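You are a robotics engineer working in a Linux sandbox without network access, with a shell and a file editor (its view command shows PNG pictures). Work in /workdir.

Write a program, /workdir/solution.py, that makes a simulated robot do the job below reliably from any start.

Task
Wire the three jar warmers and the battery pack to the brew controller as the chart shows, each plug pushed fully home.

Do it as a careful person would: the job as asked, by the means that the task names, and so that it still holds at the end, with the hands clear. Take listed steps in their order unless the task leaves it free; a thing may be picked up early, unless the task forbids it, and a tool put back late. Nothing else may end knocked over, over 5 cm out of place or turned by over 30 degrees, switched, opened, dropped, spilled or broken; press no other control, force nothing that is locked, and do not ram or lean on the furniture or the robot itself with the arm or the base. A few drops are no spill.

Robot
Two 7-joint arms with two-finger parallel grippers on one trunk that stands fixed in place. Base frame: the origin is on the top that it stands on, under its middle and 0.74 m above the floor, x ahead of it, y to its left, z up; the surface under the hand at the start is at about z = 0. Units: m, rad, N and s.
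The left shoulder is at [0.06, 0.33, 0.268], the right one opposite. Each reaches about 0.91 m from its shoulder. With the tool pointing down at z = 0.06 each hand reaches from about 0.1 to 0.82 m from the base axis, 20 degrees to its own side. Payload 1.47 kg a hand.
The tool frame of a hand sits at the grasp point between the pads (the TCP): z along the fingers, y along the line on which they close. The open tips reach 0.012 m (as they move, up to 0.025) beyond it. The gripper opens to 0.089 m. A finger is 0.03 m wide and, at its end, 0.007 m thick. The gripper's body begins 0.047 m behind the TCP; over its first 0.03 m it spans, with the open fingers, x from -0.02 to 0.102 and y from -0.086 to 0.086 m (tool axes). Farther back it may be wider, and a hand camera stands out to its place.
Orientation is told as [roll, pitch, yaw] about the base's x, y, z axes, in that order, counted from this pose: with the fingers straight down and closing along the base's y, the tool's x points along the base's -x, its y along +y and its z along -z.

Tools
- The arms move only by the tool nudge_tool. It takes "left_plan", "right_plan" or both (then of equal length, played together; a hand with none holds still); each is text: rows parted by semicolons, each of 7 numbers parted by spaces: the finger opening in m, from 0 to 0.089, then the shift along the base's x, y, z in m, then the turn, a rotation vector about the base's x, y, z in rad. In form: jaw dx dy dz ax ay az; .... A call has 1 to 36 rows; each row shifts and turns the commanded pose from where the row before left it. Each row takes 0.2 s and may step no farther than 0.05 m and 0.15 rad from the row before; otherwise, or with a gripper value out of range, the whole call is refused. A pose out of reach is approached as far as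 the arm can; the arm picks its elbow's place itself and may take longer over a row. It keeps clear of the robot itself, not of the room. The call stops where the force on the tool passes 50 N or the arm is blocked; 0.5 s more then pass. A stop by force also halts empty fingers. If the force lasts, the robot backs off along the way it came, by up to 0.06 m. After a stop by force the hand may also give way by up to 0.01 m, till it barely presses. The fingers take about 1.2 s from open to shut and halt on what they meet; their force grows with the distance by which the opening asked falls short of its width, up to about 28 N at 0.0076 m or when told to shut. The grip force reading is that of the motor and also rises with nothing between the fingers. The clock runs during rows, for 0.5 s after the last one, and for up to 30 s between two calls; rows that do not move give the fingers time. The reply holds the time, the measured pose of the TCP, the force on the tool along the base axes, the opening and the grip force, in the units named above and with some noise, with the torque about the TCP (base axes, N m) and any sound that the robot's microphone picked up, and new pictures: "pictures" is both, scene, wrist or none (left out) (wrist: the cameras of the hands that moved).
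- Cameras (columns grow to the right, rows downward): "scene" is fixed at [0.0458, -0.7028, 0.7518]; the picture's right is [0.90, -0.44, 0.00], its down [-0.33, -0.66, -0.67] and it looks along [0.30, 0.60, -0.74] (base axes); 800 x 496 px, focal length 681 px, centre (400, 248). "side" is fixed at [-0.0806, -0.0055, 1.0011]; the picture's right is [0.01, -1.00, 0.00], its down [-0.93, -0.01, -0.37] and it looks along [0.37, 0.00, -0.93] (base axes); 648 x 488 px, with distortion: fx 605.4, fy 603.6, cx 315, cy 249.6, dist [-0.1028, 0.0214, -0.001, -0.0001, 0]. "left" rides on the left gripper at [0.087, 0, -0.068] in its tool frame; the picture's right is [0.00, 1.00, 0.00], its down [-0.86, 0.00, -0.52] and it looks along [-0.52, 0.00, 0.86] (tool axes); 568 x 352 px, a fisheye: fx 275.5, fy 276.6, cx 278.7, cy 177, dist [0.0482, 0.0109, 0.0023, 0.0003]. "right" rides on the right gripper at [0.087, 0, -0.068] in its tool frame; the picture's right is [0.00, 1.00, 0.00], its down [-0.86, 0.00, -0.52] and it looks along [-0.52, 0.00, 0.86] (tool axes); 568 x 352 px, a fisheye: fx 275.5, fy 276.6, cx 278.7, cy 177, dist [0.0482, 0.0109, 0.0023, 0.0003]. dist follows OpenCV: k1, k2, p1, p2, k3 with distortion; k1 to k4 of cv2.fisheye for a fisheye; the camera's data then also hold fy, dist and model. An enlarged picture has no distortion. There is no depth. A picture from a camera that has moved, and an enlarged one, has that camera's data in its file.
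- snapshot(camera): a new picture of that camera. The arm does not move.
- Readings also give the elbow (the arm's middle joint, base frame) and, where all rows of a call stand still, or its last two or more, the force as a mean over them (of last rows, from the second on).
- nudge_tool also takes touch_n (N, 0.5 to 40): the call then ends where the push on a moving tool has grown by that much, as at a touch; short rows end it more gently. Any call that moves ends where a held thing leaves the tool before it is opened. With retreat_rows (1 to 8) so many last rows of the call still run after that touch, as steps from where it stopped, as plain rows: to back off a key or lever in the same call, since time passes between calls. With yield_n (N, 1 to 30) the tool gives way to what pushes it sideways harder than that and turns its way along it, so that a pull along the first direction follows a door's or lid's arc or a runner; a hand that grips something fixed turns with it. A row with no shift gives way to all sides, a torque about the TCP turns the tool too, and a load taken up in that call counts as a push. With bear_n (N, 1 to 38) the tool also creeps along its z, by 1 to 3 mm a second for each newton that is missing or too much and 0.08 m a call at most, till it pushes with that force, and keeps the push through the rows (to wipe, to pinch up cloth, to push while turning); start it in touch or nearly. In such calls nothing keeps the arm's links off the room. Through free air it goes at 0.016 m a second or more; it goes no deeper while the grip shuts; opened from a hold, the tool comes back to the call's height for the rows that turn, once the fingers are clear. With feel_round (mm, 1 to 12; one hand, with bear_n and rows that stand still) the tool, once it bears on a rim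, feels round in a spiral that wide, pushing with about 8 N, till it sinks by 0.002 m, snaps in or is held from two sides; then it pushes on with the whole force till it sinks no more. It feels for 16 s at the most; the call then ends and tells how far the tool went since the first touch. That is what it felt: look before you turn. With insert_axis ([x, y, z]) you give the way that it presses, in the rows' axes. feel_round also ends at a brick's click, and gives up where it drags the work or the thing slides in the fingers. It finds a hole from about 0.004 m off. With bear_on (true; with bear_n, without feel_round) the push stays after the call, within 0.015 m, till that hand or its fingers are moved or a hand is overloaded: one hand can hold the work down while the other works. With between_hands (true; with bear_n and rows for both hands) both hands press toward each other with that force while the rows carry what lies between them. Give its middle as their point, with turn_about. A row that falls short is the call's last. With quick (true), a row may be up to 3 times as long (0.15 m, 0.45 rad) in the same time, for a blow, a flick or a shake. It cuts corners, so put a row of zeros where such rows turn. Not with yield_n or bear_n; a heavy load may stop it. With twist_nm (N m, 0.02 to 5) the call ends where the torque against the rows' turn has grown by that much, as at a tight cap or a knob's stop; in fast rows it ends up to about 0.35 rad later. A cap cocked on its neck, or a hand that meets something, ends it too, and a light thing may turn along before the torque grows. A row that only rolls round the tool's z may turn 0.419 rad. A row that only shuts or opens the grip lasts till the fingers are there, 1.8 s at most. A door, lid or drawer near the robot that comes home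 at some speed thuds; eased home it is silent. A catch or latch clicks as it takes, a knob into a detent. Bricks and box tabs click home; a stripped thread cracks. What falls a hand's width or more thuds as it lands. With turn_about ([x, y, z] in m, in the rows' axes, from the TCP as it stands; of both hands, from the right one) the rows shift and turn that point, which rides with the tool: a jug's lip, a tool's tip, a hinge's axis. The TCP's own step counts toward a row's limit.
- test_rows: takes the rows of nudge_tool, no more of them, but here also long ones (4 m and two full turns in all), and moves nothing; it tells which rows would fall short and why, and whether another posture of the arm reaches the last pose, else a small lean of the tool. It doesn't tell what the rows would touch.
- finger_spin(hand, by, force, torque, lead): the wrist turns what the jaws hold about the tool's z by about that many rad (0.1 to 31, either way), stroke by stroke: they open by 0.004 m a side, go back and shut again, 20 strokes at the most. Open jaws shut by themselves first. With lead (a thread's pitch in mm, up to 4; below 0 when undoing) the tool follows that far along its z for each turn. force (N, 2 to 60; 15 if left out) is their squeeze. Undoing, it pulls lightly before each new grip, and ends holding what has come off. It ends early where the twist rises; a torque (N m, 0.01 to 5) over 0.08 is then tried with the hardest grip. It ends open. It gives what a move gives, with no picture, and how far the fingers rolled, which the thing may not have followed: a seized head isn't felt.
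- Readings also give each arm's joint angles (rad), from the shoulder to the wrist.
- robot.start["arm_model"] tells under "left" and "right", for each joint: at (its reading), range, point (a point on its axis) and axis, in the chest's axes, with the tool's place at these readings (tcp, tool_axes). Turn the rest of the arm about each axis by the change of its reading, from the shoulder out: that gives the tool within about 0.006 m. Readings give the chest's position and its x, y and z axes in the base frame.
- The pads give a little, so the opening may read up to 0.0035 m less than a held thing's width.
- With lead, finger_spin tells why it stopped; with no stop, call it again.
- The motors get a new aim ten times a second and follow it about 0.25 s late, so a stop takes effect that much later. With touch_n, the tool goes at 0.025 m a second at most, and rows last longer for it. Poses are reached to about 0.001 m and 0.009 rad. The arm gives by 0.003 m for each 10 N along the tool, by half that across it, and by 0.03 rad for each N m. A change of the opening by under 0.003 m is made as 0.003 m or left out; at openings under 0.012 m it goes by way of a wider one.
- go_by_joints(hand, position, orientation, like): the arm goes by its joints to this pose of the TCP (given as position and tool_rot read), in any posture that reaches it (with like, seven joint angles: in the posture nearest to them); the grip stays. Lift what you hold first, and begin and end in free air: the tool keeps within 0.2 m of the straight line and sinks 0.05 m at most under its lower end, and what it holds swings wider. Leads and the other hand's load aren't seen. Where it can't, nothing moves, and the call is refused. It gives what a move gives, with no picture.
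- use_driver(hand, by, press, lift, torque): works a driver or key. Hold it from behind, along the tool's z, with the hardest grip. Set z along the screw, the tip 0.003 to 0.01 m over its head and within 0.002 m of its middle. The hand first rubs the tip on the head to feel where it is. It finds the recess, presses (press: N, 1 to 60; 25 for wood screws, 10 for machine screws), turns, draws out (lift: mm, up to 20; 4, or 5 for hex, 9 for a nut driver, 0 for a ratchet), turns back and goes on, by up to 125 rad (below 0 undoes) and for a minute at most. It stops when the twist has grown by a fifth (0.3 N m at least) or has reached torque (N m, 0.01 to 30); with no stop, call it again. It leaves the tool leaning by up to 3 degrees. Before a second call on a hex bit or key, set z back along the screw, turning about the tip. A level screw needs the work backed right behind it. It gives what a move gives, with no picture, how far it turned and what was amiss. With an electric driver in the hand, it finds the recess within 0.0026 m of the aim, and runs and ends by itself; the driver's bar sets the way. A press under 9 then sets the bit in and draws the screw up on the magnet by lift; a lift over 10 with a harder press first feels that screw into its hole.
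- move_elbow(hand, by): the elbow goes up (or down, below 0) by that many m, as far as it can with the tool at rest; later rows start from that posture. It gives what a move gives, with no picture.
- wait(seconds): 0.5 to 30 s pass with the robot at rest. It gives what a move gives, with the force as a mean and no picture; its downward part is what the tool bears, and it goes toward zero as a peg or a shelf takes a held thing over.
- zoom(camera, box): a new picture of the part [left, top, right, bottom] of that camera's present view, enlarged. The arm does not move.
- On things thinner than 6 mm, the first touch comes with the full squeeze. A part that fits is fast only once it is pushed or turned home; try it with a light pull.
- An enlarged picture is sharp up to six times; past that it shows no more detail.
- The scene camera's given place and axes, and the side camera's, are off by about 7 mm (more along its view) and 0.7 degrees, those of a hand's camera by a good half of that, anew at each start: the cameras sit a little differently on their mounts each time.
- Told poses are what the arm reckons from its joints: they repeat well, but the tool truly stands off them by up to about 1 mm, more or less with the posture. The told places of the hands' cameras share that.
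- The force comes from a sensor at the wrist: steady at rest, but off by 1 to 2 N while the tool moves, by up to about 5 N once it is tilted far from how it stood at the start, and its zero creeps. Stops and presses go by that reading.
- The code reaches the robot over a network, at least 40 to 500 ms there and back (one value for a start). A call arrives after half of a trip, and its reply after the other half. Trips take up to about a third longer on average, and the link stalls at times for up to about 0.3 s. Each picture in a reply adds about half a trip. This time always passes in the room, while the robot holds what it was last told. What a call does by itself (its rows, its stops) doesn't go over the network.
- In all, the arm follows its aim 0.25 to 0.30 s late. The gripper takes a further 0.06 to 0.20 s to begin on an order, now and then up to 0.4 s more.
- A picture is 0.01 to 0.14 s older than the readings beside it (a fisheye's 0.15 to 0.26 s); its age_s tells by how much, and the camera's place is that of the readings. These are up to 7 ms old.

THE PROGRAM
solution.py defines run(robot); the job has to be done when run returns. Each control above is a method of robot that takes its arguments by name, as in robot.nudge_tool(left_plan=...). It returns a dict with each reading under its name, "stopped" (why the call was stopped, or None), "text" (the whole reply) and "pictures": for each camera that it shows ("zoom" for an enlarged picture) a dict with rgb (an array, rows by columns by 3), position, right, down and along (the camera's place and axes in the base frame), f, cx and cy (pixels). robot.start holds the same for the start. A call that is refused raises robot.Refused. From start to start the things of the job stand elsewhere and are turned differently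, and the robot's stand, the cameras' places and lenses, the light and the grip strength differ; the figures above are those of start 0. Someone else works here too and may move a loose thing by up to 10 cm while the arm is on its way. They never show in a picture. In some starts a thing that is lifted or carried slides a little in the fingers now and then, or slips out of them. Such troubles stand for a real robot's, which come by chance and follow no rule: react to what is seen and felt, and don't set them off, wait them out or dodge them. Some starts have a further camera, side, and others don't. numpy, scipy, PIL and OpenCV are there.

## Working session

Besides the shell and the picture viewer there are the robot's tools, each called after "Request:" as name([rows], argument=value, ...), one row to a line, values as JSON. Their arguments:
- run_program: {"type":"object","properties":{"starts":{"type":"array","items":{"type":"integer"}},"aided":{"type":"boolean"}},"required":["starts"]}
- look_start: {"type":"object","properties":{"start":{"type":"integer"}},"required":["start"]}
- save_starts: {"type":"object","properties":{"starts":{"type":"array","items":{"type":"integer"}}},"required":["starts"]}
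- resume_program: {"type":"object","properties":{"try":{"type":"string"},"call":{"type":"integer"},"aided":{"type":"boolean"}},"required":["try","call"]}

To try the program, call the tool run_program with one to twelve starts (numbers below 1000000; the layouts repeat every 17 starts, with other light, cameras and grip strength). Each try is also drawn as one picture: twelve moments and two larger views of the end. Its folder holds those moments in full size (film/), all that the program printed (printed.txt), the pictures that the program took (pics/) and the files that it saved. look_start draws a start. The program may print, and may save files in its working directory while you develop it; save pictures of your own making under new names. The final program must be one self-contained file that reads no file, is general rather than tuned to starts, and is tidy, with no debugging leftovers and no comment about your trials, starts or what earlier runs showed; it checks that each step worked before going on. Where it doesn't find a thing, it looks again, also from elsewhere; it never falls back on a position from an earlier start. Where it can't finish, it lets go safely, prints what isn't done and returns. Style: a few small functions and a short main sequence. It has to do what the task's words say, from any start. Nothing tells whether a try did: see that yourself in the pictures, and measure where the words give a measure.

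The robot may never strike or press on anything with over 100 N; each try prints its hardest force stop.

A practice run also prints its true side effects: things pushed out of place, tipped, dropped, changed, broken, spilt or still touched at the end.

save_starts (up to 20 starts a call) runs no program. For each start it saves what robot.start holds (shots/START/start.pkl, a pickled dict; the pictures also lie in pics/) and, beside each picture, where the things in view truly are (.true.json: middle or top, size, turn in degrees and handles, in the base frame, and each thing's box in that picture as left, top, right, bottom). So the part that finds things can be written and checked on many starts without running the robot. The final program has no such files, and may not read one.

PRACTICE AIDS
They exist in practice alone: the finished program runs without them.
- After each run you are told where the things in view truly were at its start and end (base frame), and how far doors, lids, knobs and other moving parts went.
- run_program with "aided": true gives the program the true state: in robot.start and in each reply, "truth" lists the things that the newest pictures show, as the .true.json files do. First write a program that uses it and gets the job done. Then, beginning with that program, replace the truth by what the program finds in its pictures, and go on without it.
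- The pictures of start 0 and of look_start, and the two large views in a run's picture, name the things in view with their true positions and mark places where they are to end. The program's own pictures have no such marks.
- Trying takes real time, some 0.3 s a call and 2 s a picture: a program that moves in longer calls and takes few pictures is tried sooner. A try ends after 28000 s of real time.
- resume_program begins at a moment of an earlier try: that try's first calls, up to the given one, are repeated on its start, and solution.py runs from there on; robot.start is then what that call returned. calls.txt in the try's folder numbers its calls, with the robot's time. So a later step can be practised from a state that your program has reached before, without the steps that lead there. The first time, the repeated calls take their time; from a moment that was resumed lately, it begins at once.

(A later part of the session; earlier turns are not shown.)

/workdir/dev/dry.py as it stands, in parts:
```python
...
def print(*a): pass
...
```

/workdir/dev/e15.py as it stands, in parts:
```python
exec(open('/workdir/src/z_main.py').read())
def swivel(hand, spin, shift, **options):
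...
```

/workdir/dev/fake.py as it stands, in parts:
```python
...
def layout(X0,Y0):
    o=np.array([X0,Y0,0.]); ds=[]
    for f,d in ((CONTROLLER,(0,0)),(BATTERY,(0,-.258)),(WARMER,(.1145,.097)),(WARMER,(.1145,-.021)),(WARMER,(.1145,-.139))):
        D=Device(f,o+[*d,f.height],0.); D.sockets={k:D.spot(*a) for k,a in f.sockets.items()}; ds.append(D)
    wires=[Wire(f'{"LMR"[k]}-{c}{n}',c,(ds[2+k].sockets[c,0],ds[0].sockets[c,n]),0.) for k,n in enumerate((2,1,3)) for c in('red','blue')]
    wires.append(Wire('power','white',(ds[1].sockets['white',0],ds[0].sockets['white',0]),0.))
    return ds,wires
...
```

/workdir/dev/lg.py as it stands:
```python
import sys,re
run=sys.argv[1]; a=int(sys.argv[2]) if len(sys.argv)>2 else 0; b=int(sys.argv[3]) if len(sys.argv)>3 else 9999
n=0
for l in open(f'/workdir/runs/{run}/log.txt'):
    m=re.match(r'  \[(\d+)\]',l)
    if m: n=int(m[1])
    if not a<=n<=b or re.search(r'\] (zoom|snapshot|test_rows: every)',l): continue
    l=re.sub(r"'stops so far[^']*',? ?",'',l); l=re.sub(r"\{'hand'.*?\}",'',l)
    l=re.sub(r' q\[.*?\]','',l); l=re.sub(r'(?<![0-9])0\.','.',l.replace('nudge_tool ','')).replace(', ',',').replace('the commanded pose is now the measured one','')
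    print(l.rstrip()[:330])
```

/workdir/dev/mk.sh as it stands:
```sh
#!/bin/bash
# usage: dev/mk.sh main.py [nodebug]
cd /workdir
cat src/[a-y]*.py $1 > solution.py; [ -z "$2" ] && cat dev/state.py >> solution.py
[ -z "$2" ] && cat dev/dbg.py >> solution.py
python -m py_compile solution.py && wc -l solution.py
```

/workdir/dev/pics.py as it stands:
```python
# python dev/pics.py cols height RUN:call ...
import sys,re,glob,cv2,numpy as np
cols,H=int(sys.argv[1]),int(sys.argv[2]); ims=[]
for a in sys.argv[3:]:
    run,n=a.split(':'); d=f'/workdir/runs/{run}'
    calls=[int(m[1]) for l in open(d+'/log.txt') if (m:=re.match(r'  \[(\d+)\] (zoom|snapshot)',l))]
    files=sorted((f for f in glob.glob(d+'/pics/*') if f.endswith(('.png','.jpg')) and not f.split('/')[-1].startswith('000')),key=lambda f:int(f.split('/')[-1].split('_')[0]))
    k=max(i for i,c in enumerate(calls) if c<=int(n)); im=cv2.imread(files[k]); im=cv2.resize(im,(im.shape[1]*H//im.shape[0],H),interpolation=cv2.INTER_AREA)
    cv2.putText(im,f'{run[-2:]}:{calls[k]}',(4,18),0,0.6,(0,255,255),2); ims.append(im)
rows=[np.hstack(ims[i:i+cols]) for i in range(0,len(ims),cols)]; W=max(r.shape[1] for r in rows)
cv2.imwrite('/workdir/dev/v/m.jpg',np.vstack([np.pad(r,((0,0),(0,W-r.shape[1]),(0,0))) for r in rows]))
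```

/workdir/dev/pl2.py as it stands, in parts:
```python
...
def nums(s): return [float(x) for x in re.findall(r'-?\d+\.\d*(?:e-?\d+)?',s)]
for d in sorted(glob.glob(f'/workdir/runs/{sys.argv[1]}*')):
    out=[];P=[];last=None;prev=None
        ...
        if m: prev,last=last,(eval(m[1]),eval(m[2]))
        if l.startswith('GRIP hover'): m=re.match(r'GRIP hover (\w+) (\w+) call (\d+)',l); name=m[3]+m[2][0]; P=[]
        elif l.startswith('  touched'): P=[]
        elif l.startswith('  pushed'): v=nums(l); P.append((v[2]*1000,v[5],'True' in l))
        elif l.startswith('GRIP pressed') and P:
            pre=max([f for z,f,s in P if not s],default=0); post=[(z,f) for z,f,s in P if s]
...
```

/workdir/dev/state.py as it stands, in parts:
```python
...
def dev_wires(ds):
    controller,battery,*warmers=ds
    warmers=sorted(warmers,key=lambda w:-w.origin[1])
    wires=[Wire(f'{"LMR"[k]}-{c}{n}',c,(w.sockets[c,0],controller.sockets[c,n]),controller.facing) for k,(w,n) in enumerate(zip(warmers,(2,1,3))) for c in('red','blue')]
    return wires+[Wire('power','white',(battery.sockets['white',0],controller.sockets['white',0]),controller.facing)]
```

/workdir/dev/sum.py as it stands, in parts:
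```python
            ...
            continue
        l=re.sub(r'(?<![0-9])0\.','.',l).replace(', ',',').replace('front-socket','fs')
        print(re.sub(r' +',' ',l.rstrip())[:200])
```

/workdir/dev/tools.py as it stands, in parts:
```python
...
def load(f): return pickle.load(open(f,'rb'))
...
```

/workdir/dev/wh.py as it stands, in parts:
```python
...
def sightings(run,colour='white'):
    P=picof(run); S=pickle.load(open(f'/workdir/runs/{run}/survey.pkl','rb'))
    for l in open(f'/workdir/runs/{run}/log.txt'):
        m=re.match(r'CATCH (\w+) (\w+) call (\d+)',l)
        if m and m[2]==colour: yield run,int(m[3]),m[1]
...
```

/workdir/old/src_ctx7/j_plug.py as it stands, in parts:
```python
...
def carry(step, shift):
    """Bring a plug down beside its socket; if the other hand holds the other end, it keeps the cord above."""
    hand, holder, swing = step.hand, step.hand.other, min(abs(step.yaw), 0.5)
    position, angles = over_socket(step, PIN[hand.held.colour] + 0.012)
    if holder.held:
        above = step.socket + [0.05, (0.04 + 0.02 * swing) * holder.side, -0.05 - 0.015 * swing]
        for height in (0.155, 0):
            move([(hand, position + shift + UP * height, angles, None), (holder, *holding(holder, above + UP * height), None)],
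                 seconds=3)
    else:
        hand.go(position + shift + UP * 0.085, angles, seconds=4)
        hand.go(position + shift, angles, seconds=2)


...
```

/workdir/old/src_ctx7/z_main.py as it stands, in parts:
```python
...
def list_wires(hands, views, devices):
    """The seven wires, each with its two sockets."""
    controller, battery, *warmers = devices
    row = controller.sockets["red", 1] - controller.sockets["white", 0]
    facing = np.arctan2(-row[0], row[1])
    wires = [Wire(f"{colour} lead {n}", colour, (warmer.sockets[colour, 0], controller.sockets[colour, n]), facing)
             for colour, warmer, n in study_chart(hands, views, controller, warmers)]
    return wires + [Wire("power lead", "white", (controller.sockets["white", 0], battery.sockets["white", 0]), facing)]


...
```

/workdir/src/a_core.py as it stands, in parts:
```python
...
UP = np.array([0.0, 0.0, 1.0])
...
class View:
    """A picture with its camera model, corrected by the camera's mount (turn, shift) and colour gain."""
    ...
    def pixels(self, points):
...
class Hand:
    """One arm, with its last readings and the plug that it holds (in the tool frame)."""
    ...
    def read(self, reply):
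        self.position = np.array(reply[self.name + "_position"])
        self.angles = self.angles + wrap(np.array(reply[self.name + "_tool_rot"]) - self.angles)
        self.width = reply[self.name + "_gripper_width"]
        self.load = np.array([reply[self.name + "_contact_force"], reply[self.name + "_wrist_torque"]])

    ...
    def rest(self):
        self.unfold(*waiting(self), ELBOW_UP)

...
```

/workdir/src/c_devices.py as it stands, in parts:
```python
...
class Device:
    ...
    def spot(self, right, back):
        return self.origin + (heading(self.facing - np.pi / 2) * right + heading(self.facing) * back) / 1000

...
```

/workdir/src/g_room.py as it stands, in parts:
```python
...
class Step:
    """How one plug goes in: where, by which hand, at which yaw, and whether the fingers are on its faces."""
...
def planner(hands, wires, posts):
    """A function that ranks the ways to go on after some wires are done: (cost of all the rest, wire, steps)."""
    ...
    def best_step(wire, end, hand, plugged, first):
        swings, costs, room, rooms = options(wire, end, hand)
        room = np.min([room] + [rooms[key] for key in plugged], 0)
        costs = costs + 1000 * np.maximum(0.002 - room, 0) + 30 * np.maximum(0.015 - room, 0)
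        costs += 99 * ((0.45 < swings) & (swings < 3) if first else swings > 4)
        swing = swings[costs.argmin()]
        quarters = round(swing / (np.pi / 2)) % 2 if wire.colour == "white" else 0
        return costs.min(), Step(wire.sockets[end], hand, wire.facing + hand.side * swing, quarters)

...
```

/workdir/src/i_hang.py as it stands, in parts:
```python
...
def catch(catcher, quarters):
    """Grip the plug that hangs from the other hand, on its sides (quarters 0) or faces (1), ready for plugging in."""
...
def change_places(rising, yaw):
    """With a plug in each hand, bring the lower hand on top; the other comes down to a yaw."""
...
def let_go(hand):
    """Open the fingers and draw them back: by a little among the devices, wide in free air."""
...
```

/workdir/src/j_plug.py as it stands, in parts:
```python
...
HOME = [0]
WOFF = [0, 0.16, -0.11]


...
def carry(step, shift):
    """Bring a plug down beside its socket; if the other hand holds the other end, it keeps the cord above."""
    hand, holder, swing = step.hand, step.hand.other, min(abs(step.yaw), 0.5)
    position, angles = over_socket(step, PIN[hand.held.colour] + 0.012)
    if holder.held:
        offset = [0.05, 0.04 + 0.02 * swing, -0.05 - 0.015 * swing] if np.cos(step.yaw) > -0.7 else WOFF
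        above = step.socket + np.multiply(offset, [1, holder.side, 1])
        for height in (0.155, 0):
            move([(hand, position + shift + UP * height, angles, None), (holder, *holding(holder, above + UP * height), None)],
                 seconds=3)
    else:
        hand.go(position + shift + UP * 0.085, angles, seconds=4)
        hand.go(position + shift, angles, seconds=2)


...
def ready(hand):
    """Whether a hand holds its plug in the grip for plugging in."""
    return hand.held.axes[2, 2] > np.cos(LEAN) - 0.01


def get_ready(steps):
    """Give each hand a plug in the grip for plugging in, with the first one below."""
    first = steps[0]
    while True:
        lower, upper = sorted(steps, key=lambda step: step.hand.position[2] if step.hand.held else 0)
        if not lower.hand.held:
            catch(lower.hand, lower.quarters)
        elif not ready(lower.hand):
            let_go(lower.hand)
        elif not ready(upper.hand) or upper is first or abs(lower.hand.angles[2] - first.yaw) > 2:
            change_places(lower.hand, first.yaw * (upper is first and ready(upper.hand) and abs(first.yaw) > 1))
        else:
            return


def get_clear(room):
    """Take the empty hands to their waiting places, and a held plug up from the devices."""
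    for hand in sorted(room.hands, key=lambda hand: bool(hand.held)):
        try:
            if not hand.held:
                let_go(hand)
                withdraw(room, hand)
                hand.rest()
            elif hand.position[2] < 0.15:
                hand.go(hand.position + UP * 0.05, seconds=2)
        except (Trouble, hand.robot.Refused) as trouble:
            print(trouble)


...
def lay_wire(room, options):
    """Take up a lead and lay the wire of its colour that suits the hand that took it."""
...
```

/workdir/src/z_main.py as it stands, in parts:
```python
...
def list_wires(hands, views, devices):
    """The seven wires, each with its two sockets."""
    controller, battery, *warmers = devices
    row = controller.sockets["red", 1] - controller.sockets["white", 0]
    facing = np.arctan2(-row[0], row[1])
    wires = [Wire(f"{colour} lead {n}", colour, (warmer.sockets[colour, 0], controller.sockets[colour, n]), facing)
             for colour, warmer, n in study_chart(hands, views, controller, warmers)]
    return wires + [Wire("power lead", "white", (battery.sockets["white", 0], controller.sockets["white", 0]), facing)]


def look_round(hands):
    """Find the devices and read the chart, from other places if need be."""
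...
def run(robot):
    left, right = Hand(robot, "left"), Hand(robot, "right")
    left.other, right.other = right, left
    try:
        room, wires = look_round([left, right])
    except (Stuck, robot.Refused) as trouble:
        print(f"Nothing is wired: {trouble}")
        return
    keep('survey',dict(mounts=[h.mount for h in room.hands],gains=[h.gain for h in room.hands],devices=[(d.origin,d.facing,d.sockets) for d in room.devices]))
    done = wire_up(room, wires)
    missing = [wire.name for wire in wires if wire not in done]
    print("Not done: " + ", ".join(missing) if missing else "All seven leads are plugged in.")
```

```bash
cd /workdir && python - <<'E'
p='src/g_room.py'; s=open(p).read()
s=s.replace("costs += 99 * ((0.45 < swings) & (swings < 3) if first else swings > 4)","costs += 99 * ((0.45 < swings) & (swings < 4.5) if first else swings > 4.5)")
open(p,'w').write(s)
p='src/j_plug.py'; s=open(p).read()
s=s.replace("\nWOFF = [0, 0.16, -0.11]","")
s=s.replace("""        offset = [0.05, 0.04 + 0.02 * swing, -0.05 - 0.015 * swing] if np.cos(step.yaw) > -0.7 else WOFF
        above = step.socket + np.multiply(offset, [1, holder.side, 1])
""","""        above = step.socket + [0.05, (0.04 + 0.02 * swing) * holder.side, -0.05 - 0.015 * swing]
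""")
a=s.index("def get_ready"); b=s.index("def get_clear")
s=s[:a]+'''def get_ready(steps):
    """Give each hand a plug in the grip for plugging in, with the first one below.

    Changing places twists the cord, so the plug that comes down is let go and caught anew; only a hand that
    has to be turned right round keeps it, since it cannot pass under the other one."""
    first = steps[0]
    while True:
        lower, upper = sorted(steps, key=lambda step: step.hand.position[2] if step.hand.held else 0)
        if not lower.hand.held:
            catch(lower.hand, lower.quarters)
        elif not ready(lower.hand):
            let_go(lower.hand)
        elif ready(upper.hand) and lower is first and abs(lower.hand.angles[2] - first.yaw) < 2:
            return
        elif ready(upper.hand) and upper is first and abs(first.yaw) > 2:
            change_places(lower.hand, first.yaw)
        else:
            change_places(lower.hand, 0)
            let_go(upper.hand)


'''+s[b:]
open(p,'w').write(s)
p='src/z_main.py'; s=open(p).read()
s=s.replace('(battery.sockets["white", 0], controller.sockets["white", 0])','(controller.sockets["white", 0], battery.sockets["white", 0])')
open(p,'w').write(s)
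E
sed -i "s/(ds\[1\].sockets\['white',0\],ds\[0\].sockets\['white',0\])/(ds[0].sockets['white',0],ds[1].sockets['white',0])/" dev/fake.py
sed -i "s/(battery.sockets\['white',0\],controller.sockets\['white',0\])/(controller.sockets['white',0],battery.sockets['white',0])/" dev/state.py
python dev/dry.py w012345 2>&1 | grep -v "change_places.*cord 0.296\|sight_plug" | cut -c1-200; python -c "
import pickle; print(pickle.load(open('shots/14/start.pkl','rb'))['left_position'])"
```

```text
LAYOUT 0.184 -0.029
  after 6
  power [('left', 0, 0), ('right', -180, 0)] picker right call 0 2
     carry:108 gap (0.072, 'wrist', 'upper') cord 0.241 room 0.006 sv 0.067  T -39
     ph:88 gap (0.068, 'wrist', 'upper') cord 0.253 room 0.005 sv 0.115  T -62
     release:131 gap (0.068, 'wrist', 'upper') cord 0.253 room 0.006 sv 0.118  T -62
     let_go:110 gap (0.067, 'wrist', 'upper') cord 0.253 room 0.006 sv 0.106  T -62
     withdraw:61 gap (0.036, 'finger', 'finger') cord 0.253 room 0.006 sv 0.051  T -62
     ph:88 gap (0.509, 'camera', 'wrist') cord 0.175 room 0.047 sv 0.121  T 191
LAYOUT 0.234 -0.029
  after 6
  power [('left', 0, 0), ('right', -180, 0)] picker right call 0 2
     ph:88 gap (0.067, 'wrist', 'upper') cord 0.253 room 0.014 sv 0.118  T -62
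     ph:88 gap (0.514, 'camera', 'wrist') cord 0.175 room 0.067 sv 0.133  T 191
LAYOUT 0.284 -0.029
  after 6
  power [('left', 0, 0), ('right', -180, 0)] picker right call 0 2
     ph:88 gap (0.079, 'wrist', 'upper') cord 0.253 room 0.038 sv 0.122  T -62
     ph:88 gap (0.521, 'camera', 'wrist') cord 0.175 room 0.067 sv 0.137  T 191
LAYOUT 0.234 0.021
  after 6
  power [('left', 0, 0), ('right', -180, 0)] picker right call 0 3
     ph:88 gap (0.081, 'wrist', 'finger') cord 0.253 room 0.052 sv 0.106  T -62
     ph:88 gap (0.472, 'camera', 'wrist') cord 0.175 room 0.067 sv 0.129  T 191
LAYOUT 0.184 -0.129
  after 1
  power [('left', 270, 1), ('right', -180, 0)] picker right call 0 2
     ph:88 gap (0.114, 'camera', 'finger') cord 0.247 room 0.062 sv 0.142  T 121
     ph:88 gap (0.497, 'upper', 'upper') cord 0.175 room 0.051 sv 0.075  T 370
LAYOUT 0.284 -0.079
  after 6
  power [('left', 0, 0), ('right', -180, 0)] picker right call 0 2
     carry:108 gap (0.042, 'wrist', 'upper') cord 0.240 room 0.005 sv 0.091  T -41
     ph:88 gap (0.041, 'wrist', 'upper') cord 0.253 room 0.008 sv 0.121  T -62
     ph:88 gap (0.54, 'upper', 'upper') cord 0.175 room 0.067 sv 0.140  T 191
[0.4942, 0.1164, 0.2514]
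```

```bash
cd /workdir && cat > dev/e17.py <<'E'
exec(open('/workdir/src/z_main.py').read())
_wd=withdraw
def shot(room):
    r=room.hands[0].robot; c=View(r.start['pictures']['scene']); x,y=c.pixels(room.devices[0].spot(190,0)+UP*0.06)
    x,y=np.clip(x,130,670),np.clip(y,130,366); r.zoom(camera='scene',box=[int(x-130),int(y-130),int(x+130),int(y+130)])
def withdraw(room,hand):
    shot(room); rep=_wd(room,hand); shot(room); return rep
def run(robot):
    left, right = Hand(robot, "left"), Hand(robot, "right")
    left.other, right.other = right, left
    cross=abs(robot.start['left_position'][0]-0.4942)<0.002 and abs(robot.start['left_position'][1]-0.1164)<0.002
    room, wires = look_round([left, right])
    ranking = planner(room.hands, wires, list(room.posts))
    for hand in room.hands: hand.rest()
    w=wires[-1]
    opts=ranking(frozenset(wires[:-1])) if room.devices[0].origin[1]>-0.1 else [o for o in ranking(frozenset()) if o[1] is w]
    if cross: opts=[(0,w,[Step(w.sockets[1],left,np.radians(270),1),Step(w.sockets[0],right,np.radians(-90),1)])]
    lay_wire(room, opts)
E
python - <<'E'
s=open('/workdir/dev/e17.py').read().replace("exec(open('/workdir/src/z_main.py').read())",open('/workdir/src/z_main.py').read()); open('/tmp/m.py','w').write(s)
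E
dev/mk.sh /tmp/m.py; cat > dev/mk2.sh <<'E'
#!/bin/bash
# main = z_main + experiment file (first line dropped)
cd /workdir; (cat src/z_main.py; tail -n +2 $1) > /tmp/m.py; dev/mk.sh /tmp/m.py
E
chmod +x dev/mk2.sh
```

```text
1385 solution.py
```

Request:
run_program(starts=[0,24,28,31,14,23,18], aided=true)

```text
start 0: the program ran to its end; ended at 446 s after 165 calls; force stops 0; side effects: none; picture: runs/030_start0/film.png
truly, at the start (base frame, m): red lead middle [0.148, 0.146, 0.003]; red plug middle [0.13, 0.048, 0.007], turned -178.0 degrees; red plug middle [0.17, 0.049, 0.007], turned -178.0 degrees; red lead middle [0.401, -0.366, 0.003]; red plug middle [0.381, -0.269, 0.007], turned -180.0 degrees; red plug middle [0.421, -0.269, 0.007], turned -180.0 degrees; red lead middle [0.386, 0.287, 0.003]; red plug middle [0.369, 0.189, 0.007], turned -178.0 degrees; red plug middle [0.409, 0.191, 0.007], turned -178.0 degrees; blue lead middle [0.473, -0.366, 0.003]; blue plug middle [0.453, -0.266, 0.007], turned -180.0 degrees; blue plug middle [0.493, -0.266, 0.007], turned -180.0 degrees; blue lead middle [0.287, 0.239, 0.003]; blue plug middle [0.262, 0.141, 0.007], turned 177.0 degrees; blue plug middle [0.302, 0.139, 0.007], turned 177.0 degrees; blue lead middle [0.457, 0.285, 0.003]
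truly, at the end (base frame, m): red lead middle [0.148, 0.146, 0.003]; red plug middle [0.13, 0.048, 0.007], turned -178.0 degrees; red plug middle [0.17, 0.049, 0.007], turned -178.0 degrees; red lead middle [0.401, -0.366, 0.003]; red plug middle [0.381, -0.269, 0.007], turned -180.0 degrees; red plug middle [0.421, -0.269, 0.007], turned -180.0 degrees; red lead middle [0.386, 0.287, 0.003]; red plug middle [0.369, 0.189, 0.007], turned -178.0 degrees; red plug middle [0.409, 0.191, 0.007], turned -178.0 degrees; blue lead middle [0.473, -0.366, 0.003]; blue plug middle [0.453, -0.266, 0.007], turned -180.0 degrees; blue plug middle [0.493, -0.266, 0.007], turned -180.0 degrees; blue lead middle [0.287, 0.239, 0.003]; blue plug middle [0.262, 0.141, 0.007], turned 177.0 degrees; blue plug middle [0.302, 0.139, 0.007], turned 177.0 degrees; blue lead middle [0.457, 0.285, 0.003]

start 24: the program ran to its end; ended at 420 s after 166 calls; force stops 0; side effects: none; picture: runs/030_start24/film.png
truly, at the start (base frame, m): red lead middle [0.167, 0.127, 0.004]; red plug middle [0.099, 0.056, 0.007], turned 146.0 degrees; red plug middle [0.132, 0.033, 0.007], turned 146.0 degrees; red lead middle [0.351, -0.366, 0.003]; red plug middle [0.331, -0.269, 0.007], turned -180.0 degrees; red plug middle [0.371, -0.269, 0.007], turned -180.0 degrees; red lead middle [0.337, 0.255, 0.003]; red plug middle [0.318, 0.157, 0.007], turned -179.0 degrees; red plug middle [0.358, 0.158, 0.007], turned -179.0 degrees; blue lead middle [0.451, -0.389, 0.003]; blue plug middle [0.427, -0.29, 0.007], turned -178.0 degrees; blue plug middle [0.467, -0.288, 0.007], turned -178.0 degrees; blue lead middle [0.201, 0.244, 0.003]; blue plug middle [0.178, 0.146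, 0.007], turned 178.0 degrees; blue plug middle [0.218, 0.144, 0.007], turned 178.0 degrees; blue lead middle [0.409, 0.266, 0.003]
truly, at the end (base frame, m): red lead middle [0.167, 0.127, 0.004]; red plug middle [0.099, 0.056, 0.007], turned 146.0 degrees; red plug middle [0.132, 0.033, 0.007], turned 146.0 degrees; red lead middle [0.351, -0.366, 0.003]; red plug middle [0.331, -0.269, 0.007], turned -180.0 degrees; red plug middle [0.371, -0.269, 0.007], turned -180.0 degrees; red lead middle [0.337, 0.255, 0.003]; red plug middle [0.318, 0.157, 0.007], turned -179.0 degrees; red plug middle [0.358, 0.158, 0.007], turned -179.0 degrees; blue lead middle [0.451, -0.389, 0.003]; blue plug middle [0.427, -0.29, 0.007], turned -178.0 degrees; blue plug middle [0.467, -0.288, 0.007], turned -178.0 degrees; blue lead middle [0.201, 0.244, 0.003]; blue plug middle [0.178, 0.146, 0.007], turned 178.0 degrees; blue plug middle [0.218, 0.144, 0.007], turned 178.0 degrees; blue lead middle [0.409, 0.266, 0.003]

start 28: the program ran to its end; ended at 420 s after 174 calls; force stops 0; side effects: none; picture: runs/030_start28/film.png
truly, at the start (base frame, m): red lead middle [0.305, 0.248, 0.014]; red plug middle [0.261, 0.16, 0.007], turned -119.0 degrees; red plug middle [0.291, 0.153, 0.007], turned 84.0 degrees; red lead middle [0.447, -0.401, 0.003]; red plug middle [0.431, -0.302, 0.007], turned 179.0 degrees; red plug middle [0.47, -0.305, 0.007], turned 176.0 degrees; red lead middle [0.439, 0.216, 0.003]; red plug middle [0.418, 0.119, 0.007], turned -180.0 degrees; red plug middle [0.458, 0.119, 0.007], turned 180.0 degrees; blue lead middle [0.522, -0.439, 0.003]; blue plug middle [0.519, -0.337, 0.007], turned 172.0 degrees; blue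 plug middle [0.554, -0.343, 0.007], turned 173.0 degrees; blue lead middle [0.367, 0.216, 0.003]; blue plug middle [0.347, 0.117, 0.007], turned 180.0 degrees; blue plug middle [0.387, 0.117, 0.007], turned -180.0 degrees; blue lead middle [0.509, 0.216, 0.003]
truly, at the end (base frame, m): red lead middle [0.305, 0.248, 0.014]; red plug middle [0.261, 0.16, 0.007], turned -119.0 degrees; red plug middle [0.291, 0.153, 0.007], turned 84.0 degrees; red lead middle [0.447, -0.401, 0.003]; red plug middle [0.431, -0.302, 0.007], turned 179.0 degrees; red plug middle [0.47, -0.305, 0.007], turned 176.0 degrees; red lead middle [0.439, 0.216, 0.003]; red plug middle [0.418, 0.119, 0.007], turned -180.0 degrees; red plug middle [0.458, 0.119, 0.007], turned 180.0 degrees; blue lead middle [0.522, -0.439, 0.003]; blue plug middle [0.519, -0.337, 0.007], turned 172.0 degrees; blue plug middle [0.554, -0.343, 0.007], turned 173.0 degrees; blue lead middle [0.367, 0.216, 0.003]; blue plug middle [0.347, 0.117, 0.007], turned 180.0 degrees; blue plug middle [0.387, 0.117, 0.007], turned -180.0 degrees; blue lead middle [0.509, 0.216, 0.003]

start 31: the program ran to its end; ended at 359 s after 138 calls; force stops 0; side effects: none; picture: runs/030_start31/film.png
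truly, at the start (base frame, m): red lead middle [0.054, 0.172, 0.003]; red plug middle [0.093, 0.081, 0.007], turned -145.0 degrees; red plug middle [0.126, 0.104, 0.007], turned -145.0 degrees; red lead middle [0.351, -0.466, 0.003]; red plug middle [0.331, -0.369, 0.007], turned -180.0 degrees; red plug middle [0.371, -0.369, 0.007], turned -180.0 degrees; red lead middle [0.345, 0.159, 0.003]; red plug middle [0.32, 0.063, 0.007], turned 177.0 degrees; red plug middle [0.359, 0.061, 0.007], turned 177.0 degrees; blue lead middle [0.479, -0.484, 0.003]; blue plug middle [0.437, -0.391, 0.007], turned -167.0 degrees; blue plug middle [0.476, -0.382, 0.007], turned -167.0 degrees; blue lead middle [0.225, 0.182, 0.003]; blue plug middle [0.242, 0.082, 0.007], turned -159.0 degrees; blue plug middle [0.28, 0.096, 0.007], turned -159.0 degrees; blue lead middle [0.398, 0.226, 0.003]
truly, at the end (base frame, m): red lead middle [0.054, 0.172, 0.003]; red plug middle [0.093, 0.081, 0.007], turned -145.0 degrees; red plug middle [0.126, 0.104, 0.007], turned -145.0 degrees; red lead middle [0.351, -0.466, 0.003]; red plug middle [0.331, -0.369, 0.007], turned -180.0 degrees; red plug middle [0.371, -0.369, 0.007], turned -180.0 degrees; red lead middle [0.345, 0.159, 0.003]; red plug middle [0.32, 0.063, 0.007], turned 177.0 degrees; red plug middle [0.359, 0.061, 0.007], turned 177.0 degrees; blue lead middle [0.479, -0.484, 0.003]; blue plug middle [0.437, -0.391, 0.007], turned -167.0 degrees; blue plug middle [0.476, -0.382, 0.007], turned -167.0 degrees; blue lead middle [0.225, 0.182, 0.003]; blue plug middle [0.242, 0.082, 0.007], turned -159.0 degrees; blue plug middle [0.28, 0.096, 0.007], turned -159.0 degrees; blue lead middle [0.398, 0.226, 0.003]

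start 14: the program crashed; ended at 259 s after 109 calls; force stops 0; side effects: white lead6 a is still touched; white lead6 b is still touched; picture: runs/030_start14/film.png
truly, at the start (base frame, m): red lead middle [0.054, 0.172, 0.003]; red plug middle [0.093, 0.081, 0.007], turned -145.0 degrees; red plug middle [0.126, 0.104, 0.007], turned -145.0 degrees; red lead middle [0.351, -0.466, 0.003]; red plug middle [0.331, -0.369, 0.007], turned -180.0 degrees; red plug middle [0.371, -0.369, 0.007], turned -180.0 degrees; red lead middle [0.345, 0.159, 0.003]; red plug middle [0.32, 0.063, 0.007], turned 177.0 degrees; red plug middle [0.359, 0.061, 0.007], turned 177.0 degrees; blue lead middle [0.479, -0.484, 0.003]; blue plug middle [0.437, -0.391, 0.007], turned -167.0 degrees; blue plug middle [0.476, -0.382, 0.007], turned -167.0 degrees; blue lead middle [0.225, 0.182, 0.003]; blue plug middle [0.242, 0.082, 0.007], turned -159.0 degrees; blue plug middle [0.28, 0.096, 0.007], turned -159.0 degrees; blue lead middle [0.398, 0.226, 0.003]
truly, at the end (base frame, m): red lead middle [0.054, 0.172, 0.003]; red plug middle [0.093, 0.081, 0.007], turned -145.0 degrees; red plug middle [0.126, 0.104, 0.007], turned -145.0 degrees; red lead middle [0.351, -0.466, 0.003]; red plug middle [0.331, -0.369, 0.007], turned -180.0 degrees; red plug middle [0.371, -0.369, 0.007], turned -180.0 degrees; red lead middle [0.345, 0.159, 0.003]; red plug middle [0.32, 0.063, 0.007], turned 177.0 degrees; red plug middle [0.359, 0.061, 0.007], turned 177.0 degrees; blue lead middle [0.479, -0.484, 0.003]; blue plug middle [0.437, -0.391, 0.007], turned -167.0 degrees; blue plug middle [0.476, -0.382, 0.007], turned -167.0 degrees; blue lead middle [0.225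, 0.182, 0.003]; blue plug middle [0.242, 0.082, 0.007], turned -159.0 degrees; blue plug middle [0.28, 0.096, 0.007], turned -159.0 degrees; blue lead middle [0.398, 0.226, 0.003]
Traceback (most recent call last):
  File "solution.py", line 1189, in connect
    seated.append(press_home(room, step))
                  ~~~~~~~~~~^^^^^^^^^^^^
  File "solution.py", line 1090, in press_home
    carry(step, ways[0])
    ~~~~~^^^^^^^^^^^^^^^
  File "solution.py", line 1121, in carry
    move([(hand, position + shift + UP * height, angles, None), (holder, *holding(holder, above + UP * height), None)],
    ~~~~^^^^^^^^^^^^^^^^^^^^^^^^^^^^^^^^^^^^^^^^^^^^^^^^^^^^^^^^^^^^^^^^^^^^^^^^^^^^^^^^^^^^^^^^^^^^^^^^^^^^^^^^^^^^^^^
  File "solution.py", line 214, in move
    raise Trouble(f"the {hand.name} hand fell short of its goal ({reply['stopped']})")
<run_path>.Trouble: the left hand fell short of its goal (None)

During handling of the above exception, another exception occurred:

Traceback (most recent call last):
  File "solution.py", line 1383, in run
    try: return _run(_Log(robot))
                ~~~~^^^^^^^^^^^^^
  File "solution.py", line 1319, in run
    lay_wire(room, opts)
    ~~~~~~~~^^^^^^^^^^^^
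  File "solution.py", line 1231, in lay_wire
    connect(room, steps)
    ~~~~~~~^^^^^^^^^^^^^
  File "solution.py", line 1203, in connect
    raise Trouble("the lead has to be taken up anew")
<run_path>.Trouble: the lead has to be taken up anew

start 23: the program ran to its end; ended at 386 s after 167 calls; force stops 0; side effects: none; picture: runs/030_start23/film.png
truly, at the start (base frame, m): red lead middle [0.201, 0.271, 0.003]; red plug middle [0.177, 0.174, 0.007], turned 178.0 degrees; red plug middle [0.217, 0.173, 0.007], turned 178.0 degrees; red lead middle [0.4, -0.316, 0.003]; red plug middle [0.381, -0.219, 0.007], turned -180.0 degrees; red plug middle [0.421, -0.219, 0.007], turned 180.0 degrees; red lead middle [0.389, 0.316, 0.003]; red plug middle [0.368, 0.219, 0.007], turned -180.0 degrees; red plug middle [0.408, 0.219, 0.007], turned 180.0 degrees; blue lead middle [0.479, -0.344, 0.003]; blue plug middle [0.478, -0.242, 0.007], turned 169.0 degrees; blue plug middle [0.518, -0.249, 0.007], turned 169.0 degrees; blue lead middle [0.291, 0.343, 0.003]; blue plug middle [0.281, 0.242, 0.007], turned -175.0 degrees; blue plug middle [0.321, 0.246, 0.007], turned -175.0 degrees; blue lead middle [0.459, 0.316, 0.003]
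truly, at the end (base frame, m): red lead middle [0.201, 0.271, 0.003]; red plug middle [0.177, 0.174, 0.007], turned 178.0 degrees; red plug middle [0.217, 0.173, 0.007], turned 178.0 degrees; red lead middle [0.4, -0.316, 0.003]; red plug middle [0.381, -0.219, 0.007], turned -180.0 degrees; red plug middle [0.421, -0.219, 0.007], turned 180.0 degrees; red lead middle [0.389, 0.316, 0.003]; red plug middle [0.368, 0.219, 0.007], turned -180.0 degrees; red plug middle [0.408, 0.219, 0.007], turned 180.0 degrees; blue lead middle [0.479, -0.344, 0.003]; blue plug middle [0.478, -0.242, 0.007], turned 169.0 degrees; blue plug middle [0.518, -0.249, 0.007], turned 169.0 degrees; blue lead middle [0.291, 0.343, 0.003]; blue plug middle [0.281, 0.242, 0.007], turned -175.0 degrees; blue plug middle [0.321, 0.246, 0.007], turned -175.0 degrees; blue lead middle [0.459, 0.316, 0.003]

start 18: the program crashed; ended at 64 s after 36 calls; force stops 0; side effects: none; picture: runs/030_start18/film.png
truly, at the start (base frame, m): red lead middle [0.239, 0.213, 0.003]; red plug middle [0.183, 0.136, 0.007], turned 162.0 degrees; red plug middle [0.218, 0.113, 0.007], turned 156.0 degrees; red lead middle [0.42, -0.379, 0.004]; red plug middle [0.428, -0.278, 0.007], turned 165.0 degrees; red plug middle [0.468, -0.293, 0.007], turned 166.0 degrees; red lead middle [0.439, 0.266, 0.003]; red plug middle [0.418, 0.169, 0.007], turned -180.0 degrees; red plug middle [0.458, 0.169, 0.007], turned 180.0 degrees; blue lead middle [0.536, -0.393, 0.003]; blue plug middle [0.511, -0.297, 0.007], turned 179.0 degrees; blue plug middle [0.552, -0.29, 0.007], turned -179.0 degrees; blue lead middle [0.275, 0.259, 0.004]; blue plug middle [0.259, 0.158, 0.007], turned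 -177.0 degrees; blue plug middle [0.3, 0.161, 0.007], turned -178.0 degrees; blue lead middle [0.502, 0.328, 0.003]
truly, at the end (base frame, m): red lead middle [0.239, 0.213, 0.003]; red plug middle [0.183, 0.136, 0.007], turned 162.0 degrees; red plug middle [0.218, 0.113, 0.007], turned 156.0 degrees; red lead middle [0.42, -0.379, 0.004]; red plug middle [0.428, -0.278, 0.007], turned 165.0 degrees; red plug middle [0.468, -0.293, 0.007], turned 166.0 degrees; red lead middle [0.439, 0.266, 0.003]; red plug middle [0.418, 0.169, 0.007], turned -180.0 degrees; red plug middle [0.458, 0.169, 0.007], turned 180.0 degrees; blue lead middle [0.536, -0.393, 0.003]; blue plug middle [0.511, -0.297, 0.007], turned 179.0 degrees; blue plug middle [0.552, -0.29, 0.007], turned -179.0 degrees; blue lead middle [0.275, 0.259, 0.004]; blue plug middle [0.259, 0.158, 0.007], turned -177.0 degrees; blue plug middle [0.3, 0.161, 0.007], turned -178.0 degrees; blue lead middle [0.502, 0.328, 0.003]
Traceback (most recent call last):
  File "solution.py", line 1383, in run
    try: return _run(_Log(robot))
                ~~~~^^^^^^^^^^^^^
  File "solution.py", line 1319, in run
    lay_wire(room, opts)
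    ~~~~~~~~^^^^^^^^^^^^
  File "solution.py", line 1226, in lay_wire
    picker = pick(room, colour)
  File "solution.py", line 881, in pick
    raise Trouble("the fingers met something on the way down")
<run_path>.Trouble: the fingers met something on the way down
```

```bash
cd /workdir && for r in runs/030*; do echo "== $r"; grep "^ANGLES\|^WIRE\|^TROUBLE\|^PICK\|heard: pop\|heard: thud\|would meet" $r/log.txt | sed -e 's/ q\[[^]]*\]//g' | cut -c1-210; done; cat > dev/pl.py <<'E'
# one line per insertion attempt: pl.py RUNPREFIX [filter]
import sys,re,glob
def nums(s): return [float(x) for x in re.findall(r'-?\d+\.\d*(?:e[-+]?\d+)?',s)]
for d in sorted(glob.glob(f'/workdir/runs/{sys.argv[1]}*')):
    out=[];cur=None
    for l in open(d+'/log.txt'):
        if l.startswith('GRIP hover'):
            if cur: out.append(cur+' MISS')
            m=re.match(r'GRIP hover (\w+) (\w+) call (\d+) width (\S+) truth (.*?) \(\'front',l)
            cur=f"{m[3]} {m[1][0]} {m[2][0]} {m[5].replace(' ','')}"
        elif l.startswith('  level'):
            v=nums(l); cur+=f" L({v[0]*1000:.0f},{v[1]*1000:.0f}){v[2]*1000:.1f}"
        elif l.startswith('  touched'):
            v=nums(l); cur+=f" T{v[2]*1000:.1f}"
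        elif l.startswith('  felt'):
            v=nums(l); cur+=f" F({v[0]*1000:.1f},{v[1]*1000:.1f},{v[2]*1000:.1f}){'' if 'True' in l else 'x'}"
        elif l.startswith('  pushed'):
            v=nums(l); cur+=f" {v[2]*1000:.1f}/{v[5]:.0f}{'s' if 'True' in l else ''}"+(f"m{v[6]:.2f}" if abs(v[6])>0.09 else '')
        elif l.startswith('  eased'):
            cur+=" E%.2f"%float(l.split()[-1])
        elif l.startswith(('GRIP pressed','GRIP jammed')):
            m=re.search(r'truth (.*?) \(\'front',l); out.append(cur+(' OK ' if 'pressed' in l else ' JAM ')+m[1].replace(' ','')); cur=None
        elif l.startswith('TROUBLE'):
            if cur: out.append(cur+' FAIL'); cur=None
            out.append(l.strip())
        elif l.startswith(('Not done','All seven','Nothing')): out.append(l.strip())
        elif 'heard:' in l and re.search(r'heard: [a-z,\s]*(pop|thud)',l): out.append('   '+l.split()[0]+re.search(r"heard: [a-z, ]*",l)[0])
    print('==',d[-10:],sum(' OK ' in o for o in out),'ok')
    for o in out:
        if len(sys.argv)>2 and sys.argv[2] in o or len(sys.argv)<3 and ' OK ' not in o: print(re.sub(r'(?<![0-9])0\.','.',o)[:420])
E
python dev/pl.py 030 ' '
```

```text
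== runs/030_start0
PICK right white [ 0.3448 -0.3175  0.0305] [-0.0001  0.4497 -1.7116] 0.286 0.08 False [ 0.2307 -0.1454 -0.0395]
WIRE power lead [('left', 0, 0), ('right', -180, 0)] picker right call 39
ANGLES [ 0.0579 -0.7952  0.1044]
ANGLES [ 0.3162 -0.988  -1.042 ]
ANGLES [-0.6895 -0.7433  1.7999]
ANGLES [-0.6622 -0.7822  0.7914]
== runs/030_start14
PICK right white [ 0.2958 -0.3792  0.0305] [ 0.      0.45   -1.5575] 0.285 0.057 False [ 0.1087 -2.0873 -0.052 ]
WIRE power lead [('left', 270, 1), ('right', -90, 1)] picker right call 39
ANGLES [ 0.0303 -0.6408 -0.1964]
ANGLES [ 0.2903 -0.5236 -2.017 ]
ANGLES [ 0.2793 -0.5613 -0.8883]
  [95] t=228.8 nudge_tool L p[0.1952, -0.3757, 0.1092] r[-0.004, -0.731, -1.569] f[0.2, -0.4, 0.6] m[0.12, 0.04, -0.02] w0.0118/27.6 R p[0.2574, -0.4009, 0.331] r[0.005, 1.047, -1.567] f[-0.3, -0.1, -0.3] m[0.0
TROUBLE the left hand fell short of its goal (None) 95
  [99] t=237.9 nudge_tool L p[0.1953, -0.3763, 0.1122] r[0.007, -0.729, -1.571] f[0.1, -0.3, 0.5] m[0.1, 0.02, 0.0] w0.0118/28.0 R p[0.258, -0.4005, 0.3307] r[0.0, 1.047, -1.571] f[-0.3, 0.1, -0.3] m[0.01, -0.0
TROUBLE the left hand fell short of its goal (None) 99
  [103] t=247.1 nudge_tool L p[0.1957, -0.3756, 0.1076] r[-0.005, -0.728, -1.569] f[0.3, 0.0, 0.5] m[0.07, 0.04, -0.02] w0.0118/28.3 R p[0.258, -0.4008, 0.3303] r[-0.002, 1.047, -1.574] f[-0.4, 0.0, -0.4] m[0.0
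TROUBLE the left hand fell short of its goal (None) 103
  [107] t=256.5 nudge_tool L p[0.1956, -0.376, 0.1054] r[-0.004, -0.729, -1.571] f[0.3, -0.2, 0.4] m[0.09, 0.05, -0.01] w0.0118/27.8 R p[0.2583, -0.401, 0.3208] r[-0.005, 1.049, -1.576] f[-0.1, 0.0, -0.2] m[0.0
TROUBLE the left hand fell short of its goal (None) 107
== runs/030_start18
PICK right white [ 0.357  -0.2886  0.0305] [ 0.0002  0.4495 -1.6173] 0.3 0.089 False [-0.4637 -1.3268 -0.0516]
== runs/030_start23
PICK right white [ 0.3475 -0.2381  0.0305] [ 0.0001  0.4497 -1.4372] 0.303 0.066 False [-0.4271 -2.0003 -0.0448]
WIRE power lead [('left', 0, 0), ('right', -180, 0)] picker right call 39
ANGLES [ 0.0515 -0.7859  0.1263]
ANGLES [ 0.2669 -1.0123 -0.9609]
ANGLES [-0.6586 -0.7718  1.7659]
ANGLES [-0.6514 -0.7804  0.7739]
== runs/030_start24
PICK right white [ 0.296  -0.2594  0.0305] [ 0.      0.4496 -1.4012] 0.257 0.053 False [ 1.3529 -0.9428 -0.0587]
WIRE power lead [('left', 0, 0), ('right', -180, 0)] picker right call 39
ANGLES [ 0.0545 -0.7697  0.1236]
ANGLES [ 0.3227 -0.9914 -1.1832]
ANGLES [-0.6394 -0.7621  1.8509]
ANGLES [-0.6765 -0.7849  0.8595]
== runs/030_start28
PICK right white [ 0.3592 -0.3252  0.0305] [ 0.0002  0.4496 -1.5477] 0.319 0.083 False [-1.2357 -1.4119 -0.0492]
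WIRE power lead [('left', 0, 0), ('right', -180, 0)] picker right call 39
ANGLES [-0.1013 -0.7939  0.5078]
TROUBLE the cord has caught on a hand 58
ANGLES [ 0.7967 -0.5193 -2.1972]
ANGLES [ 0.7814 -0.4883 -1.1901]
ANGLES [-0.6986 -0.8329  1.1576]
== runs/030_start31
PICK right white [ 0.2961 -0.3778  0.0305] [-0.0003  0.4496 -1.5423] 0.286 0.058 False [ 0.8802 -1.3094 -0.0575]
WIRE power lead [('left', 270, 1), ('right', -180, 0)] picker right call 39
ANGLES [ 0.0278 -0.6627 -0.1997]
ANGLES [ 0.3402 -0.9114 -0.5373]
== 030_start0 2 ok
115 l w None L(-28,-0)-2.9 T-5.4 -5.4/1 -5.5/5 -6.2/10 -6.7/13 -7.9/16 -11.5/13s -11.5/19s -11.5/20s -11.6/24s E.10 OK None
143 r w None L(-27,-0)-1.8 T-2.3 F(1.8,-.7,-6.9)x -7.0/8 -8.5/10 -10.4/12s -10.7/21s -10.8/24s E.30 OK None
== 30_start14 0 ok
TROUBLE the left hand fell short of its goal (None) 95
TROUBLE the left hand fell short of its goal (None) 99
TROUBLE the left hand fell short of its goal (None) 103
TROUBLE the left hand fell short of its goal (None) 107
== 30_start18 0 ok
== 30_start23 2 ok
114 l w None L(-28,0)-.4 T-2.3 F(-1.0,.2,-4.8) -4.8/1 -4.7/5 -4.7/13 -4.9/17 -8.8/12s -9.2/16s -9.2/22s -9.4/24s E.20 OK None
143 r w None L(-28,0)-1.0 T-1.0 F(-2.0,-.2,-5.0) -4.9/0 -5.0/8 -5.3/14 -8.9/11s -9.5/16s -9.7/21sm.10 -9.9/24sm.10 E.20 OK None
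== 30_start24 2 ok
115 l w None L(-27,-1)-.3 T-2.9 -2.9/0 -2.9/5 -2.9/9 -3.0/13 -4.3/16 -5.0/21 -5.1/24 -8.8/20sm-.15 -8.9/23sm-.14 E.10 OK None
143 r w None L(-27,-0)-1.8 T-2.4 F(-1.0,-1.1,-6.3)x -6.6/7 -6.3/14 -9.9/11s -10.7/17sm.09 -10.7/21s -10.8/25s E.40 OK None
== 30_start28 2 ok
TROUBLE the cord has caught on a hand 58
120 l w None L(-20,13)-1.3 T-3.8 -3.8/0 -3.7/5 -4.6/8 -5.1/11 -5.7/14 -9.4/10sm-.13 -10.6/14sm-.11 -10.5/17sm-.16 -10.6/21sm-.19 -10.6/22sm-.19 -10.6/21sm-.20 -10.6/23sm-.20 E.20 OK None
151 r w None L(-27,-0).9 T.1 F(-.4,-.9,-1.8)x -1.6/7 -2.6/12 -3.1/18 -6.4/14 -8.3/19sm.15 -8.3/23sm.14 E.10 OK None
== 30_start31 2 ok
86 l w None L(-27,0)3.3 T2.9 F(-1.4,-1.5,-1.8)x -1.9/6 -1.9/10 -3.4/12 -5.7/12s -5.6/15s -5.7/21s -5.7/22s E.10 OK None
115 r w None L(-27,0).6 T.3 F(-.2,-1.1,-3.4)x -3.3/7 -3.4/16 -7.7/7 -7.7/15 -10.4/14s -10.4/22s E.10 OK None
```

```bash
cd /workdir && A=""; for s in 0 23 24 28 31; do for c in $(grep "zoom scene" runs/030_start$s/log.txt | sed -e 's/.*\[\([0-9]*\)\].*/\1/' | tail -2); do A="$A 030_start$s:$c"; done; done; python dev/pics.py 4 400 $A
```

```text
(no output)
```

View /workdir/dev/v/m.jpg

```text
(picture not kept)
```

```bash
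cd /workdir && python dev/lg.py 030_start18 28 40 | cut -c1-260; grep -h "^PICK right white" runs/026_start18/log.txt; python dev/lg.py 030_start28 52 64 | cut -c1-300; python dev/pics.py 3 500 030_start18:33 030_start28:51 030_start28:60
```

```text
  [30] t=56.7 L p[.3307,.3997,.3599] r[-.005,.005,1.571] f[.2,-.1,.0] m[.02,.02,.01] w.0888/.1
  [32] t=59.1 R p[.3564,-.2867,.1802] r[-.002,.454,-1.654] f[.0,-.3,.1] m[.04,.0,.02] w.0888/.0
PICK right white [ .357  -.2886  .0305] [ .0002  .4495 -1.6173] .3 .089 False [-.4637 -1.3268 -.0516]
  [34] t=61.0 R p[.3566,-.289,.1002] r[.003,.45,-1.62] f[.3,-.2,.0] m[.03,.04,.02] w.0304/.0
  [35] t=62.7 R p[.3574,-.2886,.0503] r[-.011,.454,-1.623] f[-4.4,.4,13.5] m[.12,.46,.04] w.0315/2.9
  [36] t=63.8 R p[.3576,-.2884,.0501] r[-.009,.454,-1.623] f[-.4,.0,.0] m[.01,-.07,-.02] w.0304/.1 {'touch_n': 8} ["stopped in row 2 (right hand): the force on the tool changed by as much as was asked; the commanded pose now lies on the row's line,as far along
Traceback (most recent call last):
  File "solution.py",line 1383,in run
    try: return _run(_Log(robot))
                ~~~~^^^^^^^^^^^^^
  File "solution.py",line 1319,in run
    lay_wire(room,opts)
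    ~~~~~~~~^^^^^^^^^^^^
  File "solution.py",line 1226,in lay_wire
    picker = pick(room,colour)
  File "solution.py",line 881,in pick
    raise Trouble("the fingers met something on the way down")
<run_path>.Trouble: the fingers met something on the way down

PICK right white [ 0.3961 -0.2901  0.0305] [ 0.0003  0.4496 -1.6368] 0.336 0.061 False [-1.6235 -1.1407 -0.0428]
  [52] t=114.0 L p[.2778,-.0353,.2658] r[-.103,-.789,.51] f[-.2,.2,.4] m[.01,.0,.01] w.0448/.0
  [53] t=115.8 L p[.3127,-.0148,.2664] r[-.103,-.798,.51] f[.1,.1,.4] m[.02,.04,.04] w.0448/.1
  [54] t=117.6 L p[.3125,-.0148,.2664] r[-.103,-.798,.51] f[.0,.1,.4] m[.02,.03,.03] w.0167/27.7
GRIP caught left white call 55 width .0167 truth None
  [56] t=123.7 L p[.3178,.0008,.2821] r[-.002,-.73,.003] f[-.5,-.1,.2] m[.05,-.04,.07] w.0167/28.4 R p[.3283,.034,.5958] r[.012,1.052,-1.562] f[-.2,-.2,-.1] m[-.01,.0,-.03] w.0173/27.7 {'touch_n': 12}
  [57] t=128.2 L p[.298,.0758,.3253] r[.003,-.262,-.009] f[-.7,-1.7,.6] m[.25,-.1,.01] w.0167/28.3 R p[.2927,-.0393,.5454] r[-.007,.623,-.789] f[.1,1.4,-.4] m[.06,.0,.02] w.0173/27.7 {'touch_n': 12}
  [58] t=131.3 L p[.2908,.0856,.363] r[.049,-.075,-.03] f[-.7,-3.7,-.4] m[.46,-.07,-.15] w.0167/27.9 R p[.2817,-.0632,.5031] r[.011,.452,-.437] f[.4,3.7,.3] m[.14,-.06,.07] w.0167/28.0 {'touch_n': 12} ["stopped in row 9 (right hand): the force on the tool changed by as much as was asked; the command
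TROUBLE the cord has caught on a hand 58
  [60] t=138.0 L p[.319,.002,.2833] r[-.026,-.726,.014] f[-.3,-.2,.3] m[.05,-.01,.08] w.0167/28.0 R p[.3299,.0324,.5954] r[.005,1.054,-1.572] f[-.3,-.2,-.2] m[.0,.0,-.05] w.0173/28.2 {'touch_n': 12}
  [61] t=142.5 L p[.2986,.0755,.3249] r[.0,-.265,-.004] f[-.1,.3,.2] m[-.02,-.01,.01] w.0167/27.5 R p[.2918,-.0387,.5472] r[-.007,.62,-.792] f[-.1,.0,-.1] m[.01,-.01,-.02] w.0167/28.0 {'touch_n': 12}
  [62] t=148.2 L p[.2867,.1078,.4185] r[.0,.197,-.002] f[-.1,.5,-.1] m[-.09,-.01,.0] w.0167/28.3 R p[.2685,-.109,.4449] r[.0,.2,-.002] f[.1,.2,.1] m[-.01,.02,.01] w.0173/27.7 {'touch_n': 12}
  [63] t=153.6 L p[.2978,.0433,.5134] r[.005,.625,.789] f[.2,.4,-.3] m[-.09,.03,.0] w.0167/27.4 R p[.2697,-.0773,.3384] r[-.002,-.262,.005] f[.0,.3,.3] m[-.02,.01,-.01] w.0167/27.5 {'touch_n': 12}
  [64] t=158.4 L p[.3293,-.0413,.566] r[-.002,1.051,1.571] f[-.8,.2,-.2] m[-.03,-.07,.15] w.0173/28.0 R p[.2841,.0006,.2825] r[.002,-.729,.005] f[-.1,.3,.5] m[-.03,.0,-.03] w.0167/27.7 {'touch_n': 12}
```

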